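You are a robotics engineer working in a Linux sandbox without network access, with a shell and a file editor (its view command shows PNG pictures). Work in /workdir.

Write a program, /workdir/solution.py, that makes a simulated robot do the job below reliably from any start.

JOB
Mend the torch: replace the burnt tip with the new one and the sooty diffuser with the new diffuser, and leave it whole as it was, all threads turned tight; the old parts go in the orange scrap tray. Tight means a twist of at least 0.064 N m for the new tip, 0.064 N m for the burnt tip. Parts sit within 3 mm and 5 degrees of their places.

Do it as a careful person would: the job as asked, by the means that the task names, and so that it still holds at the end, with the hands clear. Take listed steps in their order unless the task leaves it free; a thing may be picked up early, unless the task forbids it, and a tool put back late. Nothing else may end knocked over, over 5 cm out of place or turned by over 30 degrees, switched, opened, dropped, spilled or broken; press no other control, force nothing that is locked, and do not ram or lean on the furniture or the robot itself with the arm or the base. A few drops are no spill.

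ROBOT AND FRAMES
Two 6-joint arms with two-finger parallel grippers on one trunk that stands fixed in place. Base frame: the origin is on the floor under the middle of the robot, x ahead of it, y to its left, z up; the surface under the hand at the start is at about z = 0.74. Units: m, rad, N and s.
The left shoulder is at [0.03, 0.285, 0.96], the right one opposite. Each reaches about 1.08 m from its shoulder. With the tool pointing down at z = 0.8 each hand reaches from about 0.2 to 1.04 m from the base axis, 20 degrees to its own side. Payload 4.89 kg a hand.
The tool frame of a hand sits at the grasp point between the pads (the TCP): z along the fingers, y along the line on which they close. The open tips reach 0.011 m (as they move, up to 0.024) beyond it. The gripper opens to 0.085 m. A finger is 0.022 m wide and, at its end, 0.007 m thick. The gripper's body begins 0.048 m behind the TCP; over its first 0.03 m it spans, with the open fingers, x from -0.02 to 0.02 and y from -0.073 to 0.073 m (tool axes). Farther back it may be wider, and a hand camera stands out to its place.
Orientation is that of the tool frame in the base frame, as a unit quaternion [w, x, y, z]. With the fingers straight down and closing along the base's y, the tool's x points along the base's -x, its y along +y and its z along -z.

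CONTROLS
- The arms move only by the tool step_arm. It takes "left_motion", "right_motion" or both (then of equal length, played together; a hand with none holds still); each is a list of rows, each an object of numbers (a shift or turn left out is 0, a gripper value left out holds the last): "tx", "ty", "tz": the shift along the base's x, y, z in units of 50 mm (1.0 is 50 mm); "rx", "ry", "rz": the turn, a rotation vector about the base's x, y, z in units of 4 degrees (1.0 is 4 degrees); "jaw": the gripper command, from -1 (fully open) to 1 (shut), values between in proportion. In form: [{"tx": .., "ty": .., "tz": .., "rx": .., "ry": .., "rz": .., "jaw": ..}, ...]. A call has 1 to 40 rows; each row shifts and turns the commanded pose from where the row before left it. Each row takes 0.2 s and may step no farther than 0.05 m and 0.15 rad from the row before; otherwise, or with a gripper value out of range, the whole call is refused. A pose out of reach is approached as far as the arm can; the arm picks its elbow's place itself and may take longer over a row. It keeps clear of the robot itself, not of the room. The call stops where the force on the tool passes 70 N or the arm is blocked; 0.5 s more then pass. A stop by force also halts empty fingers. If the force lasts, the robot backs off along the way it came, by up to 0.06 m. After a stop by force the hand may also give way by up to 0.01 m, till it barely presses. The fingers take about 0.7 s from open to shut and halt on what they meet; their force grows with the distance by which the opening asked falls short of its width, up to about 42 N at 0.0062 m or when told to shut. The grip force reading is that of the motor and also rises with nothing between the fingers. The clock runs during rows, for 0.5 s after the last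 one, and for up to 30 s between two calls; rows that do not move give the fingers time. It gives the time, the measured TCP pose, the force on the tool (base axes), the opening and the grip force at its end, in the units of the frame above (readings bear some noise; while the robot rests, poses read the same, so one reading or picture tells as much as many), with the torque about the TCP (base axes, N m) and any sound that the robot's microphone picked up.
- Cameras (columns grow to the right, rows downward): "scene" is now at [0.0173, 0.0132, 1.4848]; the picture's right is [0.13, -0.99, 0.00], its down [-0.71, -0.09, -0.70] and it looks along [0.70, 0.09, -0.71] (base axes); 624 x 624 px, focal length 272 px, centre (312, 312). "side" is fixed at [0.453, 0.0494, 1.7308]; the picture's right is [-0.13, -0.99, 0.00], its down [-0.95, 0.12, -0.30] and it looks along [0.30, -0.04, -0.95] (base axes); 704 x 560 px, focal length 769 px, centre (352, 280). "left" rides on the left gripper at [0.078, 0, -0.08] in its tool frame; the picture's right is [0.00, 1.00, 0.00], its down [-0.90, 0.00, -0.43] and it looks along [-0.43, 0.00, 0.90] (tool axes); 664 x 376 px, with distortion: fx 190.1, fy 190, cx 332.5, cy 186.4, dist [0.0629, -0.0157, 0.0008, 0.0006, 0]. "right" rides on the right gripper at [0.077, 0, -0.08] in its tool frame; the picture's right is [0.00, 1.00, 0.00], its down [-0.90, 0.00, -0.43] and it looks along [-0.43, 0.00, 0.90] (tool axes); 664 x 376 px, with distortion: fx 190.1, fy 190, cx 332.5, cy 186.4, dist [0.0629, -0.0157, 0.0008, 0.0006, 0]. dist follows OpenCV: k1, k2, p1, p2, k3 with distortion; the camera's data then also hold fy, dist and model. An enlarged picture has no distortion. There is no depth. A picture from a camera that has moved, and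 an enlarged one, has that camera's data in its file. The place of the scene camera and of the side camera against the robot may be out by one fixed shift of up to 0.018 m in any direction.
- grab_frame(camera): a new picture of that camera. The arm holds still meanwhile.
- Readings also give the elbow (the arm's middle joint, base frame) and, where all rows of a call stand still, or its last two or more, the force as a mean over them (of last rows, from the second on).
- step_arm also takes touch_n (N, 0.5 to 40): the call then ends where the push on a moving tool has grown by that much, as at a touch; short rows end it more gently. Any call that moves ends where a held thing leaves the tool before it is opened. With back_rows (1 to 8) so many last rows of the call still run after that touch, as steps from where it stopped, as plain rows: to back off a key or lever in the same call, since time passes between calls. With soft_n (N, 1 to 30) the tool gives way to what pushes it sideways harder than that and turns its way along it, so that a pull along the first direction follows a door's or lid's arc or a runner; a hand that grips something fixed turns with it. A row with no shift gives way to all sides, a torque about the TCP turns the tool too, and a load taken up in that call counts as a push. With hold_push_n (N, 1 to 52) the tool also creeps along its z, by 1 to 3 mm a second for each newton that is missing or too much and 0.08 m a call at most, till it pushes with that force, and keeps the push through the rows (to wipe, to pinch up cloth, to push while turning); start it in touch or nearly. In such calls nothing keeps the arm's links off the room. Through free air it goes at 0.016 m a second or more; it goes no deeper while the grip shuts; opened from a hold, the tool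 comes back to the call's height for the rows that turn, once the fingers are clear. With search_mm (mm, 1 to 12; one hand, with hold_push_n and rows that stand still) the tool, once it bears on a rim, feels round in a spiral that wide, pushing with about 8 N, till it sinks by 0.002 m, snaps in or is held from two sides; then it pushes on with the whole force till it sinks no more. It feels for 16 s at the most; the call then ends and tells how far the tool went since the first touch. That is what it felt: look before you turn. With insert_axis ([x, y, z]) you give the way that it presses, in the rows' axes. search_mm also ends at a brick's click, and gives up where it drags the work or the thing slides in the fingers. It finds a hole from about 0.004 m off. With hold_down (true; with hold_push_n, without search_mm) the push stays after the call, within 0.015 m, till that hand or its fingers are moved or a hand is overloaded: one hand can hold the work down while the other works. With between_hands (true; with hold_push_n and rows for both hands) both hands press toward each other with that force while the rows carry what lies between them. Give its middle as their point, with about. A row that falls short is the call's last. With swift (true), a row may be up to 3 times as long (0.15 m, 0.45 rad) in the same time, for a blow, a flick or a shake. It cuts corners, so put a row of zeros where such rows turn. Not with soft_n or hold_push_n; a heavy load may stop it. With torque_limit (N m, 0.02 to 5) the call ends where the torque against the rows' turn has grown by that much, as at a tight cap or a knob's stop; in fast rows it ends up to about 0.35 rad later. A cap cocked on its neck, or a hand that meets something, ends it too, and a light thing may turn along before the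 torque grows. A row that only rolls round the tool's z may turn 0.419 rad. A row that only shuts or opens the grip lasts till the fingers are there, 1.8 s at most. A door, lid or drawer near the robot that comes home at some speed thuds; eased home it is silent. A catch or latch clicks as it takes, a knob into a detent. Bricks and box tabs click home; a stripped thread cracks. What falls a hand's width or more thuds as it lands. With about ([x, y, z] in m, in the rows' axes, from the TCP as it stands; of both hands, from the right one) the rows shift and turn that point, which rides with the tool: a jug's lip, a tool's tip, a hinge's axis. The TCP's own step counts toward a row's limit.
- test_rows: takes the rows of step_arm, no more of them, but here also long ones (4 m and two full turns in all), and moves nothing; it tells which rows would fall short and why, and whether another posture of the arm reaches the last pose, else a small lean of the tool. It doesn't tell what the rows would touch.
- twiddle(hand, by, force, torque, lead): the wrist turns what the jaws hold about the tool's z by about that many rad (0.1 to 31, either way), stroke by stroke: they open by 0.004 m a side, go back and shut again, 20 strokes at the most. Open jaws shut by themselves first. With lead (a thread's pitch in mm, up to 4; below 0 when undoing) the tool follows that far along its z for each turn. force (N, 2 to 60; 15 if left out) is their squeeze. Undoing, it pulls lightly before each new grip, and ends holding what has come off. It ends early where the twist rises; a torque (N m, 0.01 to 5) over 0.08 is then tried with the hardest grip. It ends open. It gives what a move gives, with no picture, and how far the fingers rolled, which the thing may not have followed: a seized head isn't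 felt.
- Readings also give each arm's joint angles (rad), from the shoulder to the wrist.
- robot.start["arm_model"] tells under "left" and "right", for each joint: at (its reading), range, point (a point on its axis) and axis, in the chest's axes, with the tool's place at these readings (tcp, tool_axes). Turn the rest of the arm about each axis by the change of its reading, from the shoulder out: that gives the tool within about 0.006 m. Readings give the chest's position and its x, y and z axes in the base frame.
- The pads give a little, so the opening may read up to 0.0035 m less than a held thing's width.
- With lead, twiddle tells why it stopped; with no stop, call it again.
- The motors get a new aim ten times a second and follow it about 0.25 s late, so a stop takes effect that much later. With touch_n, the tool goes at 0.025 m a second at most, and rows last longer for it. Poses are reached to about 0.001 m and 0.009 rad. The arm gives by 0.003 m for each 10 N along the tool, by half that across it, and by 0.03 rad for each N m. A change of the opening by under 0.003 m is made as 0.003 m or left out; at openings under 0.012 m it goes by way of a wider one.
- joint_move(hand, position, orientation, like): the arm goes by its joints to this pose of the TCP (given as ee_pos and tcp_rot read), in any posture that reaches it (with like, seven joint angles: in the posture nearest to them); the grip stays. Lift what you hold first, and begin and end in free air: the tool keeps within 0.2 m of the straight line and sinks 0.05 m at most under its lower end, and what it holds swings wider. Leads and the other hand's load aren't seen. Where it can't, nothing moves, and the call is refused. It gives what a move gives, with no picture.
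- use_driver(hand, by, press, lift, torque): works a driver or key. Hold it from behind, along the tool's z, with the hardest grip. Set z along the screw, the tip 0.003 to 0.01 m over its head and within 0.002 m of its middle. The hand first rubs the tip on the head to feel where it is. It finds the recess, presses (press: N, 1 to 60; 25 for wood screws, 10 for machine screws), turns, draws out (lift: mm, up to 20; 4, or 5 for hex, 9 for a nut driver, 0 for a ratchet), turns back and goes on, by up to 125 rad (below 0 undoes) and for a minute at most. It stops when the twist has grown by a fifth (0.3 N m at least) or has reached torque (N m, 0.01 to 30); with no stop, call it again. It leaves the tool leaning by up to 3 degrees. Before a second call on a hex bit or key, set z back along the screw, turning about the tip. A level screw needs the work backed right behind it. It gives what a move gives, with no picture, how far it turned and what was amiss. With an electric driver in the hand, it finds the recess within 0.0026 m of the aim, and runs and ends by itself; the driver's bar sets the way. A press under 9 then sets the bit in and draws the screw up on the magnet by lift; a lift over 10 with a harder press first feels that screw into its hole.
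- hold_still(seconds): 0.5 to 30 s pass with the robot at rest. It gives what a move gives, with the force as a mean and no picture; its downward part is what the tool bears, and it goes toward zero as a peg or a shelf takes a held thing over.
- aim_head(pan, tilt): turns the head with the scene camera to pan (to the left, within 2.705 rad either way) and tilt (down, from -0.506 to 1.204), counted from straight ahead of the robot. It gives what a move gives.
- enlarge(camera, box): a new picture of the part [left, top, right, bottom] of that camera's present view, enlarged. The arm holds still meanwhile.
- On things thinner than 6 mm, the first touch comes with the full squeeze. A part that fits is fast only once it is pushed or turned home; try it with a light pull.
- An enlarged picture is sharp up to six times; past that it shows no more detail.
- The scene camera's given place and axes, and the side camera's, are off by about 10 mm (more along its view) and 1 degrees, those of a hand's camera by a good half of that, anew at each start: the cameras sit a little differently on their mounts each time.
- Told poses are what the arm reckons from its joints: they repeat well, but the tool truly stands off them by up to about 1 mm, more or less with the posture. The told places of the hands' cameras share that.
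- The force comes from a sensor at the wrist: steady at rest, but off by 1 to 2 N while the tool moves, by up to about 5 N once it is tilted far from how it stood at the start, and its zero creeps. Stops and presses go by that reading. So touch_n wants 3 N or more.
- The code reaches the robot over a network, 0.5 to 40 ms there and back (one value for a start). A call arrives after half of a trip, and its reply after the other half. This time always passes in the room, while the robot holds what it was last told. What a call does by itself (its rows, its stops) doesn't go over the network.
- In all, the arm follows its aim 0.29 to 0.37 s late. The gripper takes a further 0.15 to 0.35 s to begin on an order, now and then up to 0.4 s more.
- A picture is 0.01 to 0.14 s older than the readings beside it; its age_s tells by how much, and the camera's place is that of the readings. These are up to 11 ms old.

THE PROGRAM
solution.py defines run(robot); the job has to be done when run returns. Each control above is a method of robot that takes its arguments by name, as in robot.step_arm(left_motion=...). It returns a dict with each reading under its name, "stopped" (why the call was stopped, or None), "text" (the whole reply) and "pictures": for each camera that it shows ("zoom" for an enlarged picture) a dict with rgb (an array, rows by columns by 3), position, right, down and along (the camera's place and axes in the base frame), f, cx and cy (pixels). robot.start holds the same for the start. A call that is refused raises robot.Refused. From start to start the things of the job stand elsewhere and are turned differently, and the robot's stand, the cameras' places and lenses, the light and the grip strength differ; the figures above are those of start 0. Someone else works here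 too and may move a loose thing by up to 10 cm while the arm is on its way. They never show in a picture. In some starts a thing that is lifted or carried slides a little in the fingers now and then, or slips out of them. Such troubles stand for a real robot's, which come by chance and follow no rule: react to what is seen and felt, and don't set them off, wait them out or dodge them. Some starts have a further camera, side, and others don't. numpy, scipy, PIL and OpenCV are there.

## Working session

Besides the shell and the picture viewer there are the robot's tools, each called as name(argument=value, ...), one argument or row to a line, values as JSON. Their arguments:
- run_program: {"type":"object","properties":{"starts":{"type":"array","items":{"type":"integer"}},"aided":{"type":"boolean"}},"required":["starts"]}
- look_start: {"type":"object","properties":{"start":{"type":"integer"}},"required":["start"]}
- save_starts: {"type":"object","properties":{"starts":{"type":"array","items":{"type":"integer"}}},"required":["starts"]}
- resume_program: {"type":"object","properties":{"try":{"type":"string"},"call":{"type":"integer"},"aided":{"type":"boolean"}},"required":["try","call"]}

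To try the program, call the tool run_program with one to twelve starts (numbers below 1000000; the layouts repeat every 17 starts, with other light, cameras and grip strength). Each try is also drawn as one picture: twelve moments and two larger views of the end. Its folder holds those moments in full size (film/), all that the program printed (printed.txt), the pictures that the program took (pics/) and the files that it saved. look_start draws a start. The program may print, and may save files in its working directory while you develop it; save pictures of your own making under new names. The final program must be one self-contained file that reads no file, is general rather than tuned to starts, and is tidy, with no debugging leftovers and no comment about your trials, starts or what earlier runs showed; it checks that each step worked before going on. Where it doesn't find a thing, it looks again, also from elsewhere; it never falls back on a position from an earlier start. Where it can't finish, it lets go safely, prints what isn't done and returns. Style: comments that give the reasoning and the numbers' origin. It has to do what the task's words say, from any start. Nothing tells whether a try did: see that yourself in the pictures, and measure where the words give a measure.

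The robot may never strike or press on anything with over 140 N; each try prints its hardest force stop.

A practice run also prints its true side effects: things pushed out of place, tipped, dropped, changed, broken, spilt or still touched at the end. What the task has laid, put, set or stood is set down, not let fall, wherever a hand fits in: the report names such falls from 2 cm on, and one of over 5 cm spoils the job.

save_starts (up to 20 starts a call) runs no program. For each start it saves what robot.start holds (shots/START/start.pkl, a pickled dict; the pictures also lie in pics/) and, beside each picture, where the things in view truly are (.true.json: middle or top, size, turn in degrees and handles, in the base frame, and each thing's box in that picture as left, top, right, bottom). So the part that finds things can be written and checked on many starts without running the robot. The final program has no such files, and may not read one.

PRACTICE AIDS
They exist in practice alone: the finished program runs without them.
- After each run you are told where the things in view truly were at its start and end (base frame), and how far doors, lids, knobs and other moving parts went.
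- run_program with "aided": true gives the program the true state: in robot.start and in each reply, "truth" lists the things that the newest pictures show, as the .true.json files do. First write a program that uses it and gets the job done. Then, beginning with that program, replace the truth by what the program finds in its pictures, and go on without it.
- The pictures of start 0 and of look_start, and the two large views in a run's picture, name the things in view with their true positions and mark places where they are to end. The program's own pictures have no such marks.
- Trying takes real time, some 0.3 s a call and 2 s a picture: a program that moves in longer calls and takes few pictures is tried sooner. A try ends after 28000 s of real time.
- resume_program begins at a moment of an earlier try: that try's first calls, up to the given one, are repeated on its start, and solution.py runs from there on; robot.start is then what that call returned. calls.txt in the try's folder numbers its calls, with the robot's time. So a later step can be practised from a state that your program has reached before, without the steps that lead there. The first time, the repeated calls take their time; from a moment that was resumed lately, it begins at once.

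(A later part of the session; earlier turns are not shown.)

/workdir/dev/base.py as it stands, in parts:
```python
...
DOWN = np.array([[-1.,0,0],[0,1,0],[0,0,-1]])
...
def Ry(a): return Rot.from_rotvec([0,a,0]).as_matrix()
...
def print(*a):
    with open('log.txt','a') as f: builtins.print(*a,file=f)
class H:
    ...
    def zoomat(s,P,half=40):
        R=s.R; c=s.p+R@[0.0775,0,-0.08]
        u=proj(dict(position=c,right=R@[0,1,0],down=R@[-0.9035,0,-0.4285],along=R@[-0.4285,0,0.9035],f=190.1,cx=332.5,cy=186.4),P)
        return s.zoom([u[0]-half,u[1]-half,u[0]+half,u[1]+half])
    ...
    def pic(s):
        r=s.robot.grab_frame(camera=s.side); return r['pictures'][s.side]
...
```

View /workdir/pics/m.png

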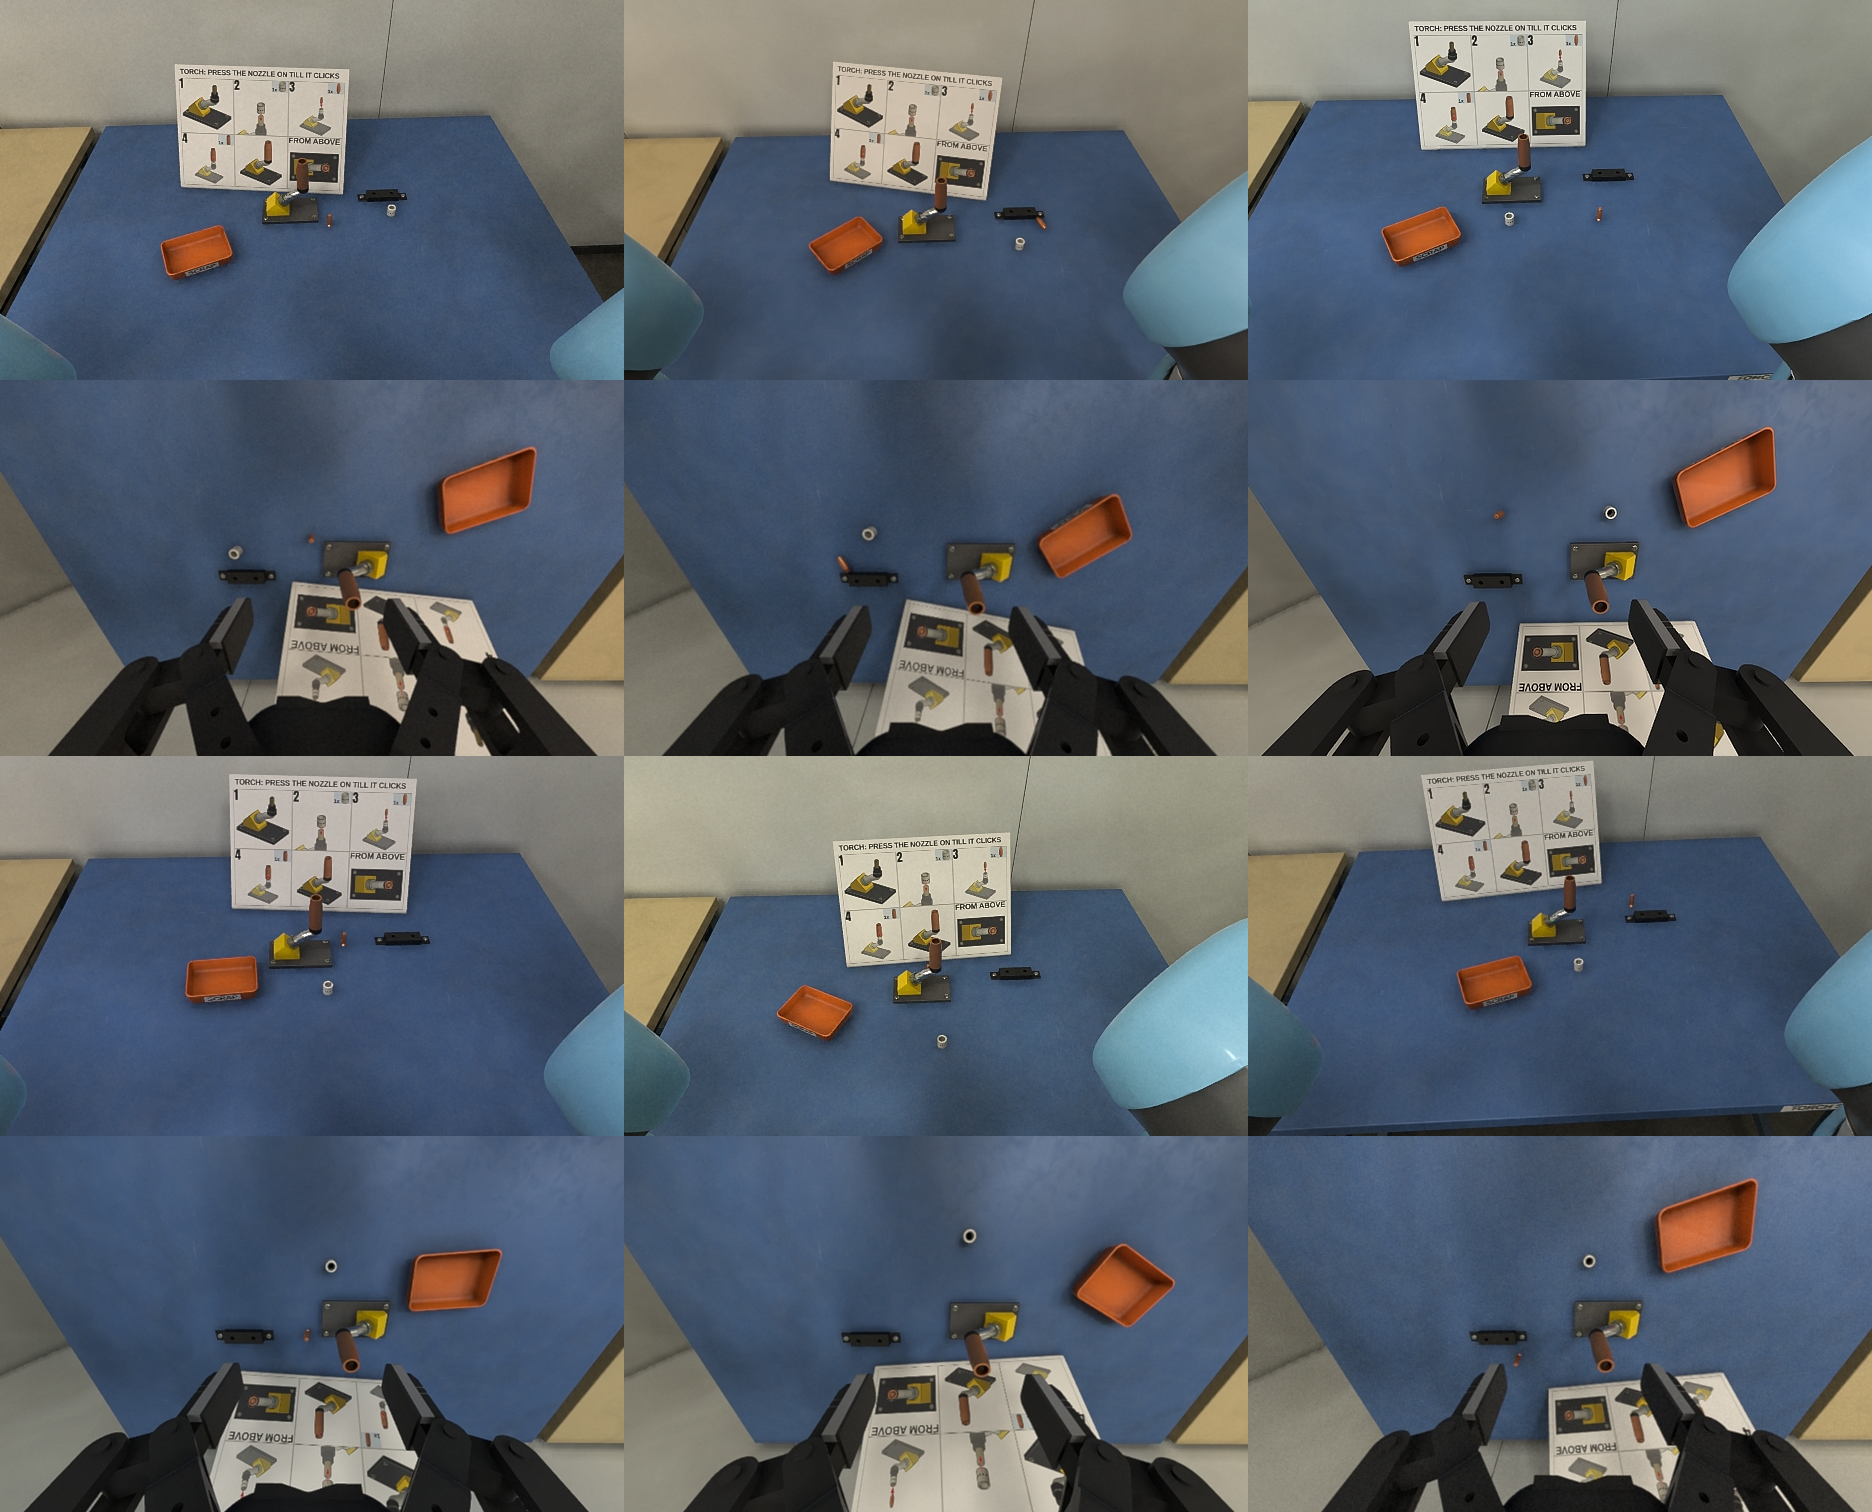

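```bash
cd /workdir
python3 - <<'EOF'
import pickle, cv2, numpy as np, glob, json
import matplotlib; print(matplotlib.__version__)
EOF
python3 - <<'EOF'
import pickle, cv2, numpy as np, glob, json
np.set_printoptions(precision=2,suppress=True,linewidth=200)
out={k:[] for k in ('table','tray','nozzle','yellow','diff')}
for d in glob.glob('/workdir/shots/*'):
    S=pickle.load(open(d+'/start.pkl','rb'))
    for c,p in S['pictures'].items():
        im=np.log(cv2.GaussianBlur(p['rgb'].astype(np.float32),(0,0),0.7)+4)
        f=np.dstack([im[...,0]-im[...,1],im[...,2]-im[...,1],im[...,1]])
        blue=(f[...,1]-f[...,0]>0.35)&(f[...,1]>0.2)
        t=np.median(f[blue],0); out['table'].append(t)
        g=f-t
        for th in json.load(open(f'{d}/pics/000_{c}.true.json'))['things']:
            if 'box' not in th or c!='side': continue
            l,tp,r,b=th['box']; x=g[max(tp,0):b,max(l,0):r].reshape(-1,3)
            if th['name']=='orange scrap tray': x=x[x[:,0]>0.6]; k='tray'
            elif th['name']=='torch nozzle': x=x[x[:,0]>0.6]; k='nozzle'
            elif th['name']=='new diffuser': x=x[x[:,2]>0.4]; k='diff'
            else: continue
            if len(x)>10: out[k].append(np.median(x,0))
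        x=g[(g[...,1]<-1.3)&(g[...,0]<0.65)]
        if len(x)>30: out['yellow'].append(np.median(x,0))
for k,v in out.items():
    v=np.array(v); print(k,len(v),'mean',v.mean(0),'sd',v.std(0),'min',v.min(0),'max',v.max(0))
P='/workdir/runs/005_start0/pics/'
def probe(fn,pts):
    im=np.log(cv2.GaussianBlur(cv2.imread(fn)[...,::-1].astype(np.float32),(0,0),2)+4)
    f=np.dstack([im[...,0]-im[...,1],im[...,2]-im[...,1],im[...,1]]); blue=(f[...,1]-f[...,0]>0.35)&(f[...,1]>0.2); t=np.median(f[blue],0); print(fn[-12:],'table',t)
    for n,(x,y) in pts.items(): print('   ',n,f[int(y*664/600),int(x*664/600)]-t)
probe(P+'060_zoom.png',{'sooty side':(312,85),'sooty top':(312,193),'brass':(312,183),'collar':(312,25),'plate':(400,65),'paper':(100,150),'pad':(140,260),'yellow':(540,20),'neck':(420,15)})
probe(P+'075_zoom.png',{'sooty side':(252,142),'sooty top':(255,196),'burnt':(362,170),'tray':(320,120),'tray wall':(480,120),'rim':(200,72)})
probe('/workdir/runs/003_start0/pics/013_zoom.png',{'tip':(312,150),'tip edge':(290,150),'stub':(312,85),'cone':(312,205),'plate':(520,180),'shadow':(270,85)})
probe('/workdir/runs/003_start0/pics/008_zoom.png',{'side':(312,80),'top':(312,207),'bore':(312,180),'block':(350,315),'shadow':(240,150)})
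EOF
```

```text
table 128 mean [-0.24  0.27  4.47] sd [0.03 0.02 0.14] min [-0.34  0.21  3.34] max [-0.17  0.34  4.8 ]
tray 29 mean [ 0.93 -0.96 -0.16] sd [0.03 0.06 0.06] min [ 0.85 -1.03 -0.24] max [ 0.96 -0.81  0.04]
nozzle 32 mean [ 0.68 -0.64 -0.63] sd [0.04 0.05 0.44] min [ 0.64 -0.78 -1.8 ] max [ 0.79 -0.49 -0.27]
yellow 128 mean [ 0.43 -1.8   0.31] sd [0.02 0.15 0.15] min [ 0.4  -2.22  0.04] max [ 0.51 -1.39  1.31]
diff 32 mean [ 0.24 -0.31  0.65] sd [0.01 0.01 0.03] min [ 0.2  -0.33  0.59] max [ 0.26 -0.26  0.71]
060_zoom.png table [-0.2   0.23  4.31]
    sooty side [ 0.36 -0.29 -0.35]
    sooty top [ 0.36 -0.43 -0.03]
    brass [ 0.41 -0.88  0.13]
    collar [ 0.17 -0.16 -0.98]
    plate [ 0.28 -0.34 -0.34]
    paper [ 0.26 -0.33  0.88]
    pad [ 0.23 -0.27  0.26]
    yellow [ 0.33 -0.78  0.37]
    neck [ 0.23 -0.31  1.05]
075_zoom.png table [-0.2   0.24  4.24]
    sooty side [ 0.8  -0.75 -0.51]
    sooty top [ 0.44 -0.45 -0.06]
    burnt [ 0.71 -0.55 -1.1 ]
    tray [ 0.93 -1.02  0.05]
    tray wall [ 1.16 -1.66 -0.63]
    rim [ 0.89 -0.96  0.2 ]
013_zoom.png table [-0.19  0.22  4.19]
    tip [ 0.65 -0.62 -0.27]
    tip edge [ 0.61 -0.53 -0.34]
    stub [ 0.86 -0.92 -0.2 ]
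    cone [ 0.74 -0.79 -0.07]
    plate [ 0.27 -0.34 -0.09]
    shadow [ 0.04 -0.03 -0.24]
008_zoom.png table [-0.22  0.25  4.38]
    side [ 0.27 -0.32  0.47]
    top [ 0.29 -0.37  0.84]
    bore [ 0.3  -0.39  0.09]
    block [ 0.17 -0.14 -1.43]
    shadow [ 0.03 -0.04 -0.33]Traceback (most recent call last):
  File "<stdin>", line 2, in <module>
ModuleNotFoundError: No module named 'matplotlib'
```

```bash
cd /workdir/dev; cat > v0.py <<'EOF'
import numpy as np, cv2, pickle
from scipy.optimize import least_squares
from scipy.spatial.transform import Rotation
np.set_printoptions(precision=2,suppress=True,linewidth=200)
UP=np.array([0,0,1.])
def unit(v): v=np.asarray(v,float); return v/np.linalg.norm(v,axis=-1,keepdims=True)
def turn(v): return Rotation.from_rotvec(v).as_matrix()
def ramp(x,a,b): return np.clip((x-a)/(b-a),0,1)
def across(a):
    u=unit(np.cross(a,[1,0,0] if abs(a[0])<0.8 else [0,1,0])); return u,np.cross(a,u)
class View:
    def __init__(s,pic,mount):
        s.rgb=pic['rgb']; s.mount=mount
        s.p0=np.array(pic['position']); s.R0=Rotation.from_matrix(np.c_[pic['right'],pic['down'],pic['along']]).as_matrix()
        s.f=pic['f']; s.c=np.array([pic['cx'],pic['cy']])-0.5
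        s.log=np.log(cv2.GaussianBlur(s.rgb.astype(np.float32),(0,0),0.8)+4)
        r,g,b=cv2.split(s.log); f=np.dstack([r-g,r-b,g]); blue=(f[...,1]<-0.3)&(b-g>0.17)
        s.red,s.warm,s.light=cv2.split(f-np.median(f[blue],0))
        s.tone=np.exp(s.log/2)
    def pose(s,m=None):
        m=s.mount if m is None else m
        return s.p0+s.R0@m[:3], s.R0@turn(m[3:])
    def project(s,P,m=None):
        p,R=s.pose(m); d=(np.asarray(P)-p)@R
        return s.c+s.f*d[...,:2]/d[...,2:]
    def copper(s): return ramp(s.red,0.42,0.56)
    def white(s): return ramp(s.warm,0.25,0.4)*ramp(s.red,0.5,0.4)*ramp(s.light,-0.05,0.25)
TH=np.linspace(0,2*np.pi,72,endpoint=False)
def rings(prof): return np.array([[r*np.cos(t),r*np.sin(t),z] for z,r in prof for t in TH])
def frame(a): u,v=across(a); return np.c_[u,v,a]
def outline(v,shape,foot,F,gap=5):
    pieces,bores=shape; hulls=[];out=[]
    allp=[rings(p) for p in pieces]+[rings([b]) for b in bores]; off=np.cumsum([0]+[len(a) for a in allp])
    for k in range(len(pieces)):
        uv=v.project(foot+allp[k]@F.T); i=cv2.convexHull(uv.astype(np.float32),returnPoints=False)[:,0]; hulls.append(uv[i].astype(np.float32))
        j=np.roll(i,-1); e=uv[j]-uv[i]; l=np.linalg.norm(e,axis=1); cum=np.r_[0,np.cumsum(l)]
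        t=np.arange(0,cum[-1],gap); n=np.searchsorted(cum,t,'right')-1; w=(t-cum[n])/l[n]
        N=unit(e[n])@[[0,-1],[1,0]]; q=uv[i[n]]+w[:,None]*e[n]; N*=np.sign(np.sum((q-uv.mean(0))*N,1))[:,None]
        out.append([i[n]+off[k],j[n]+off[k],w,N,q,np.ones(len(w))])
    for k,o in enumerate(out):
        keep=np.array([all(cv2.pointPolygonTest(h,tuple(q),True)<-2 for m,h in enumerate(hulls) if m!=k) for q in o[4]]); out[k]=[x[keep] for x in o]
    eye=(v.pose()[0]-foot)@F
    for k,b in enumerate(bores):
        if (eye[2]-b[0])*(1 if b[0]>0 else -1)/np.linalg.norm(eye)>0.3:
            kk=len(pieces)+k; uv=v.project(foot+allp[kk]@F.T); N=unit(np.roll(uv,-1,0)-np.roll(uv,1,0))@[[0,-1],[1,0]]; N*=-np.sign(np.sum((uv-uv.mean(0))*N,1))[:,None]
            i=np.arange(72)+off[kk]; out.append([i,i,np.zeros(72),N,uv,np.zeros(72)])
    return [np.concatenate(x) for x in zip(*out)]
def pts(shape): return np.vstack([rings(p) for p in shape[0]]+[rings([b]) for b in shape[1]])
def coarse(v,like,shape,foot,F,reach):
    m=np.zeros(like.shape,np.uint8)
    for p in shape[0]: cv2.fillConvexPoly(m,cv2.convexHull(v.project(foot+rings(p)@F.T).round().astype(np.int32)),1)
    band=cv2.dilate(m,np.ones((17,17),np.uint8)); x,y,w,h=cv2.boundingRect(band)
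    t=(m/m.sum()-0.6*(band-m)/(band-m).sum())[y:y+h,x:x+w].astype(np.float32)
    L=np.pad(like,reach)[y:y+h+2*reach,x:x+w+2*reach]
    _,s,_,at=cv2.minMaxLoc(cv2.matchTemplate(L.astype(np.float32),t,cv2.TM_CCORR)); return np.array(at)-reach,s
def edges(v,like,q,N,outer,L):
    t=np.arange(-L-3,L+3.01,0.5); P=(q[:,None]+t[None,:,None]*N[:,None]).astype(np.float32)
    c=cv2.remap(v.tone,P[...,0],P[...,1],cv2.INTER_LINEAR,borderMode=cv2.BORDER_REPLICATE); l=cv2.remap(like,P[...,0],P[...,1],cv2.INTER_LINEAR)
    d=c[:,8:-4]-c[:,4:-8]; g=np.linalg.norm(d,axis=2); tt=t[6:-6]
    sc=np.where(outer[:,None]>0,np.sqrt(g)*(0.1+l[:,:-12])*(1.2-l[:,12:]),np.sqrt(np.maximum(-d.sum(2),0)))*np.exp(-0.5*(tt/L)**2)
    peak=np.zeros_like(g,bool); peak[:,1:-1]=(g[:,1:-1]>=g[:,2:])&(g[:,1:-1]>g[:,:-2]); sc*=peak
    k=sc.argmax(1).clip(1,len(tt)-2); n=np.arange(len(k)); a,b,c_=g[n,k-1],g[n,k],g[n,k+1]
    off=tt[k]+0.25*((a-c_)/np.minimum(a-2*b+c_,-1e-6)).clip(-1,1)
    h,w=like.shape; ok=(sc[n,k]>0.3)&(q>3).all(1)&(q<[w-4,h-4]).all(1)
    return q+off[:,None]*N,ok
def draw(v,shape,foot,F):
    im=v.rgb[...,::-1].copy()
    for q in outline(v,shape,foot,F)[4]: cv2.circle(im,tuple(np.round(q).astype(int)),1,(0,255,0),-1)
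    return im
def nozzle(x): return ([[(0,x[0]),(x[1],x[0]),(0.072,x[2])]],[(0.072,x[3])])
def tip(x): return ([[(0,x[4]),(0.002,x[5]),(x[3],x[5])],[(x[3],x[0]),(x[1],x[0]),(x[6],x[2])]],[])
def diff(x): return ([[(0,x[0]),(x[1],x[0])]],[(x[1],x[2])])
def fit(views,likes,mk,s0,foot,axis,mount,free,sched=(0,0,12,6,3,3,2)):
    # x: foot3, tilt2, mount6, shape
    F0=frame(axis); x0=np.r_[foot,0,0,mount,s0]; x=x0.copy(); sig=np.array(free,float); I=np.flatnonzero(sig)
    for L in sched:
        F=F0@turn([x[3],x[4],0]); obs=[]
        for v,like in zip(views,likes):
            v.mount=x[5:11]; i,j,w,N,q,outer=outline(v,mk(x[11:]),x[:3],F)
            if L==0: d,s=coarse(v,like,mk(x[11:]),x[:3],F,110); t=q+d; ok=outer>0
            else: t,ok=edges(v,like,q,N,outer,L)
            obs.append((i[ok],j[ok],w[ok,None],N[ok],t[ok],ok.mean()))
        def res(y,split=False):
            z=x.copy(); z[I]=x0[I]+y*sig[I]; P=z[:3]+pts(mk(z[11:]))@(F0@turn([z[3],z[4],0])).T
            r=[np.sum((v.project(P[i]*(1-w)+P[j]*w,z[5:11])-t)*N,1) for v,(i,j,w,N,t,_) in zip(views,obs)]
            return r if split else np.concatenate(r+[np.repeat(y,16)/2])
        r=least_squares(res,(x-x0)[I]/sig[I],loss='cauchy' if L else 'soft_l1',f_scale=max(L/4,0.5) if L else 4,max_nfev=12); x[I]=x0[I]+r.x*sig[I]
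    for v in views: v.mount=x[5:11]
    return x,F0@turn([x[3],x[4],0]),[(round(float(np.median(abs(a))),2),round(float(o[5]),2)) for a,o in zip(res(r.x,True),obs)]
if __name__=='__main__':
  ims=[]
  for s in (0,8,9,11,16,2):
    D,T=pickle.load(open(f'../runs/008_start{s}/data.pkl','rb'))
    V=[View(d['pic'],np.zeros(6)) for d in D if d['tag']=='cal']
    c=np.r_[T['torch nozzle']['centre'][:2],0.825]
    x,F,q=fit(V,[v.copper() for v in V],nozzle,[.0135,.052,.0112,.0085],c+[0.004,-0.004,0],UP,np.zeros(6),[.02,.02,0,0,0]+[.006]*3+[.01]*3+[.001,.003,.001,.001])
    print(s,'err',(x[:3]-c)*1e3,'mount',x[5:8]*1e3,np.degrees(x[8:11]),'shape',x[11:]*1e3,q)
    m=x[5:11]
    if s in(0,): ims+=[draw(v,nozzle(x[11:]),x[:3],F) for v in V[:4]]
    for n,mk,s0,fr,lk in (('new tip',tip,[.006,.027,.0033,.009,.0032,.0038,.037],[.001,.002,.001,.001,.001,.001,.001],View.copper),('new diffuser',diff,[.0098,.022,.007],[.001]*3,View.white)):
        V=[View(d['pic'],m) for d in D if d['tag']==n]; c=np.r_[T[n]['centre'][:2],T[n]['foot_top_z'][0]]
        if T[n]['tilt']: ims+=[v.rgb[...,::-1] for v in V]; continue
        x,F,q=fit(V,[lk(v) for v in V],mk,s0,c,UP,m,[.01,.01,.01,0,0]+[0]*6+fr)
        print('    ',n,'err',(x[:3]-c)*1e3,'shape',x[11:]*1e3,q)
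        if s in (9,16) and (s==9 or n=='new tip'): ims+=[draw(v,mk(x[11:]),x[:3],F) for v in V]
  ims=[i[:,140:524] for i in ims]
  cv2.imwrite('../pics/m.png',np.vstack([np.hstack(ims[k:k+4]) for k in (0,4,8)]))
EOF
time python3 v0.py
```

```text
0 err [-1.22  0.6   0.  ] mount [-2.47  2.46 -6.52] [-0.38  0.12  0.05] shape [13.68 48.71 11.26  8.45] [(0.23, 0.86), (0.94, 0.75), (0.23, 0.57), (0.47, 0.68), (0.24, 0.51), (0.36, 0.48), (0.57, 0.57), (0.44, 0.57)]
     new tip err [-1.62  0.41  0.45] shape [ 5.94 26.82  3.44  8.99  3.2   3.8  37.06] [(0.16, 0.92), (0.38, 0.86)]
     new diffuser err [-1.85  0.05 -0.01] shape [ 9.83 21.23  6.81] [(0.24, 0.99), (0.25, 0.83)]
8 err [-0.65  0.31  0.  ] mount [-3.38 -1.25  0.21] [-0.44  0.84 -2.07] shape [13.74 47.44 11.31  8.47] [(0.18, 0.83), (0.3, 0.77), (0.5, 0.6), (0.57, 0.77), (0.47, 0.56), (0.17, 0.64), (0.12, 0.56), (0.2, 0.57)]
     new diffuser err [-0.67  0.51  0.49] shape [ 9.84 20.95  6.81] [(0.14, 0.99), (0.15, 0.82)]
9 err [1.2  0.73 0.  ] mount [2.1  2.87 1.68] [ 0.02  0.35 -0.06] shape [13.75 49.55 11.32  8.57] [(0.13, 0.83), (0.27, 0.72), (0.34, 0.55), (0.59, 0.67), (0.13, 0.63), (0.38, 0.63), (0.18, 0.65), (0.46, 0.63)]
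     new tip err [ 1.85  0.76 -1.23] shape [ 6.04 27.09  3.58  9.03  3.15  3.94 36.94] [(0.23, 0.96), (0.3, 0.89)]
     new diffuser err [1.43 0.33 1.18] shape [ 9.78 21.13  6.82] [(0.12, 1.0), (0.11, 0.89)]
11 err [0.7  1.09 0.  ] mount [ 1.63 -0.05  3.09] [ 0.21 -0.14 -0.4 ] shape [13.61 49.11 11.14  8.42] [(0.25, 0.86), (0.3, 0.81), (0.56, 0.61), (0.36, 0.78), (0.81, 0.61), (0.57, 0.72), (0.92, 0.65), (0.39, 0.66)]
     new tip err [0.87 1.6  0.78] shape [ 5.85 26.94  3.41  8.96  3.2   3.8  37.06] [(0.11, 1.0), (0.81, 0.45)]
     new diffuser err [0.88 1.09 0.15] shape [ 9.73 22.28  6.74] [(0.87, 1.0), (0.27, 0.88)]
16 err [ 1.14 -0.16  0.  ] mount [-6.45 -5.22  6.88] [ 0.02  0.28 -0.93] shape [13.67 46.79 11.25  8.46] [(0.38, 0.8), (0.2, 0.81), (0.17, 0.63), (0.26, 0.72), (0.8, 0.55), (0.92, 0.45), (0.2, 0.7), (0.2, 0.66)]
     new tip err [1.28 0.23 1.09] shape [ 5.96 27.15  3.4   8.98  3.2   3.8  36.99] [(0.21, 1.0), (0.27, 0.95)]
     new diffuser err [ 1.31 -0.51  0.38] shape [ 9.83 20.87  6.81] [(0.27, 0.98), (0.36, 0.81)]
2 err [ 0.12 -1.45  0.  ] mount [-0.84 -4.34 -5.29] [-0.79 -1.86  3.11] shape [13.82 49.6  11.57  8.65] [(0.94, 0.63), (0.36, 0.79), (0.21, 0.6), (0.51, 0.7), (0.48, 0.56), (0.99, 0.46), (0.4, 0.61), (0.3, 0.63)]
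     new tip err [-6.11 -4.84  3.96] shape [ 3.74 27.    3.79  9.01  3.31  3.8  37.07] [(0.23, 0.19), (nan, 0.0)]
     new diffuser err [-0.03 -1.64  3.82] shape [ 9.79 20.45  6.77] [(0.12, 0.98), (0.12, 0.87)]
numpy/_core/fromnumeric.py:3860: RuntimeWarning: Mean of empty slice.
  return _methods._mean(a, axis=axis, dtype=dtype,
numpy/_core/_methods.py:144: RuntimeWarning: invalid value encountered in scalar divide
  ret = ret.dtype.type(ret / rcount)

real	0m10.115s
user	0m15.215s
sys	0m0.178s
```

View /workdir/pics/m.png

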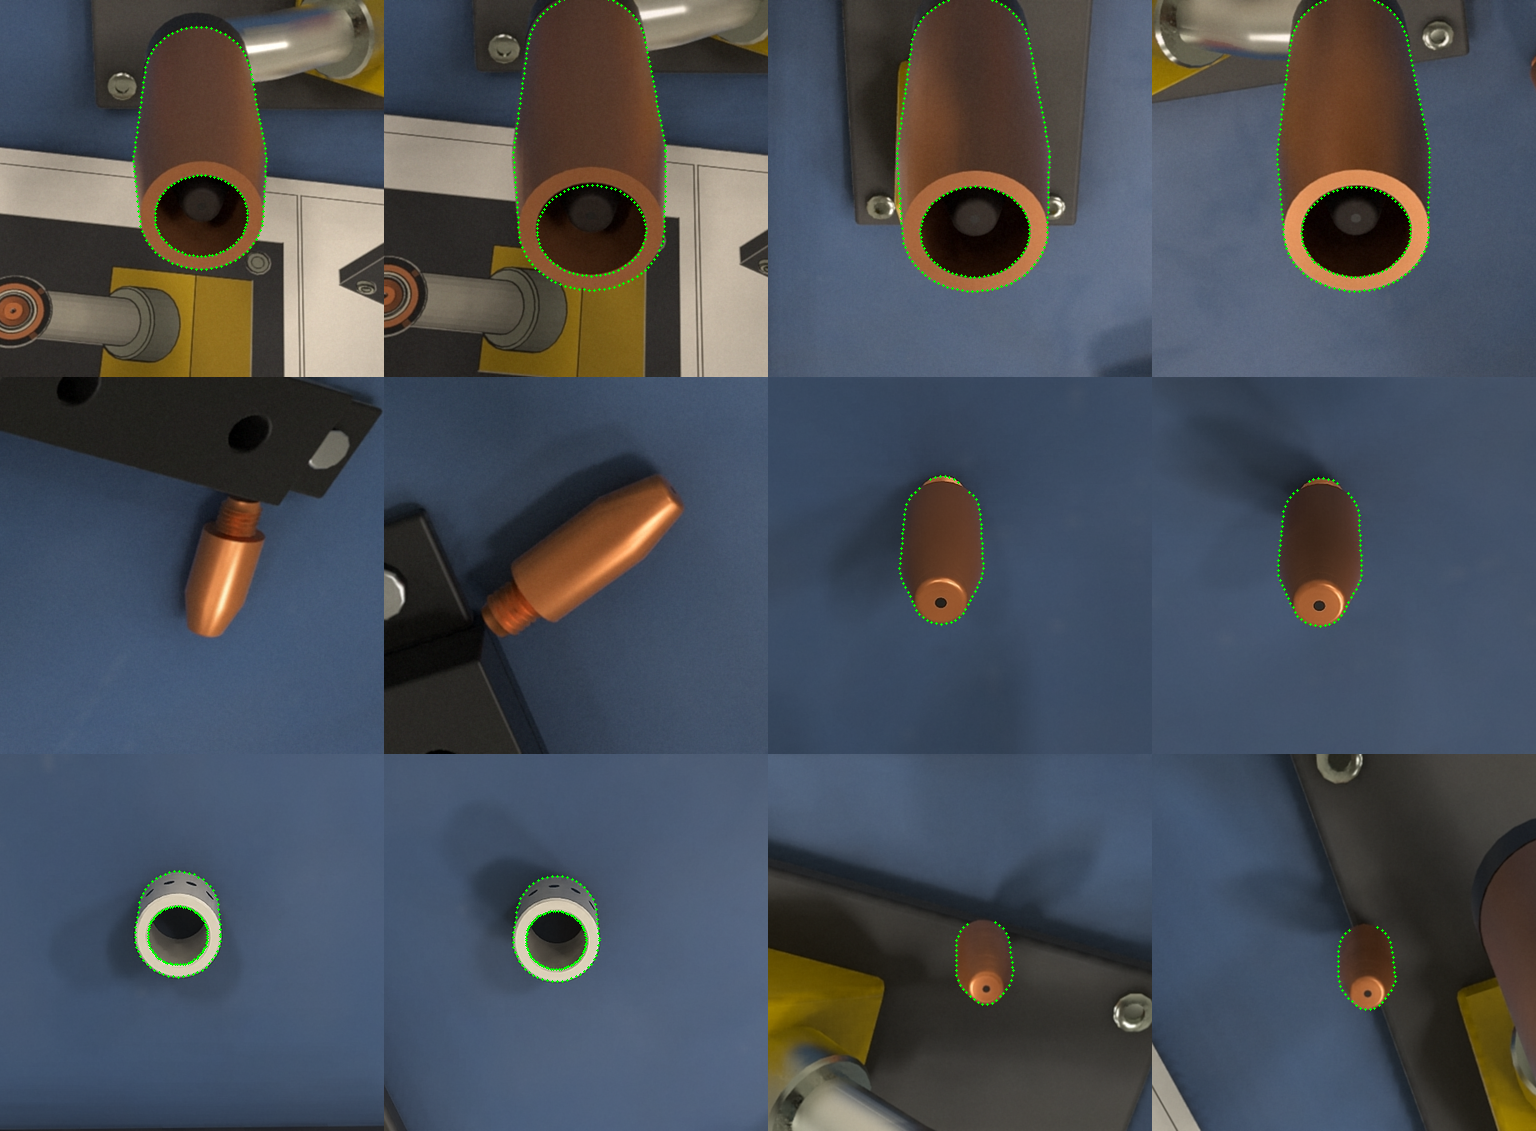

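```bash
cd /workdir
cd dev; cat > geo.py <<'EOF'
from v0 import *
import json
def load(f):
    d=json.load(open(f[:-4]+'.json')); d['rgb']=cv2.imread(f)[...,::-1]; return d
def plane(v,uv,z):
    p,R=v.pose(); d=np.c_[(np.array(uv,float)-v.c)/v.f,np.ones(len(uv))]@R.T; return p+d*((z-p[2])/d[:,2])[:,None]
def wire(im,v,P,col):
    cv2.polylines(im,[cv2.convexHull(v.project(P).round().astype(np.int32))],True,col,1)
def box(c,h): return np.array([[x,y,z] for x in(-1,1) for y in (-1,1) for z in (-1,1)])*h+c
def cyl(a,b,r):
    a=np.array(a,float);b=np.array(b,float); return a+rings([(0,r),(np.linalg.norm(b-a),r)])@frame(unit(b-a)).T
P='../runs/003_start0/pics/'
v2=View(load(P+'002_zoom.png'),np.zeros(6)); v3=View(load(P+'003_zoom.png'),np.zeros(6)); v1=View(load(P+'001_zoom.png'),np.zeros(6)); v4=View(load(P+'004_zoom.png'),np.zeros(6))
def cal(obs):
    r=least_squares(lambda m:np.concatenate([v.project(X,m)-u for v,X,u in obs]+[m/np.r_[.01,.01,.01,.017,.017,.017]]),np.zeros(6),x_scale=0.01); return r.x
m=cal([(v2,[.784,0,.897],(408,157)),(v2,[.734,-.06,.777],(620,438)),(v3,[.767,-.212,.762],(464,397))]); v1.mount=v2.mount=v3.mount=m
v4.mount=cal([(v4,[.784,0,.897],(234,248)),(v4,[.734,-.06,.777],(312,461)),(v4,[.767,-.212,.762],(557,464))])
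o=np.array([.784,0,0])
print('plate',(plane(v2,[(57,248),(489,198),(523,441),(86,494)],.75)-o)*1e3)
print('block',(plane(v3,[(181,143),(516,104),(537,212),(198,253)],.756)-o)*1e3)
print('ears',(plane(v3,[(80,182),(597,122),(616,214),(96,276)],.744)-o)*1e3)
print('leaf',plane(v1,[(109,404),(647,400)],.742)*1e3,plane(v1,[(18,32),(680,26)],1.003)*1e3)
c=np.array([.784,0,.74])
S=[box(c+[0,.03,.005],[.04,.07,.005]),box(c+[0,.0675,.03],[.022,.03,.02]),cyl(c+[0,0,.072],c+[0,0,.085],.0137),cyl(c+[0,0,.07],c+[0,.045,.04],.01),cyl(c+[0,.04,.046],c+[0,.052,.034],.016),
   box(c+[.03,-.21,.008],[.012,.035,.008]),box(c+[.03,-.21,.002],[.01,.055,.002])]
ims=[]
for v in (v2,v4,v3):
    im=v.rgb[...,::-1].copy()
    for s in S: wire(im,v,s,(0,255,0))
    ims.append(im[:560,:624])
H=[box([0,0,-.063],[.02,.073,.015]),cyl([0,0,-.078],[0,0,-.19],.043),box([.086,0,-.097],[.026,.022,.026]),cyl([0,0,-.19],[0,0,-.30],.05)]
for sg in (-1,1): H+=[box([0,sg*.046,-.008],[.011,.0035,.019])]
im2=[]
for s,side in ((15,'left'),(16,'right'),(8,'left')):
    d=pickle.load(open(f'../shots/{s}/start.pkl','rb')); v=View(d['pictures']['side'],np.zeros(6)); im=v.rgb[...,::-1].copy()
    for h in H: wire(im,v,h*[-1,1,-1]+d[side+'_ee_pos'],(0,255,0))
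    u=v.project(np.array(d[side+'_ee_pos'])+[-0.02,0,0.09]).astype(int); x=np.clip(u[0]-156,0,704-312); y=np.clip(u[1]-140,0,280)
    im2.append(cv2.resize(im[y:y+280,x:x+312],None,fx=2,fy=2))
cv2.imwrite('../pics/m.png',np.vstack([np.hstack(ims),np.hstack(im2)]))
EOF
python3 geo.py
```

```text
plate [[ 38.97 100.45 750.  ]
 [ 39.26 -34.24 750.  ]
 [-39.82 -33.87 750.  ]
 [-40.49  99.39 750.  ]]
block [[  54.5  -159.98  756.  ]
 [  54.77 -239.5   756.  ]
 [  27.55 -239.14  756.  ]
 [  26.98 -159.23  756.  ]]
ears [[  52.17 -137.4   744.  ]
 [  52.52 -261.34  744.  ]
 [  29.07 -261.17  744.  ]
 [  28.41 -137.26  744.  ]]
leaf [[ 886.22  318.42  742.  ]
 [ 838.75 -101.92  742.  ]] [[1036.84  299.91 1003.  ]
 [ 990.58 -118.82 1003.  ]]
```

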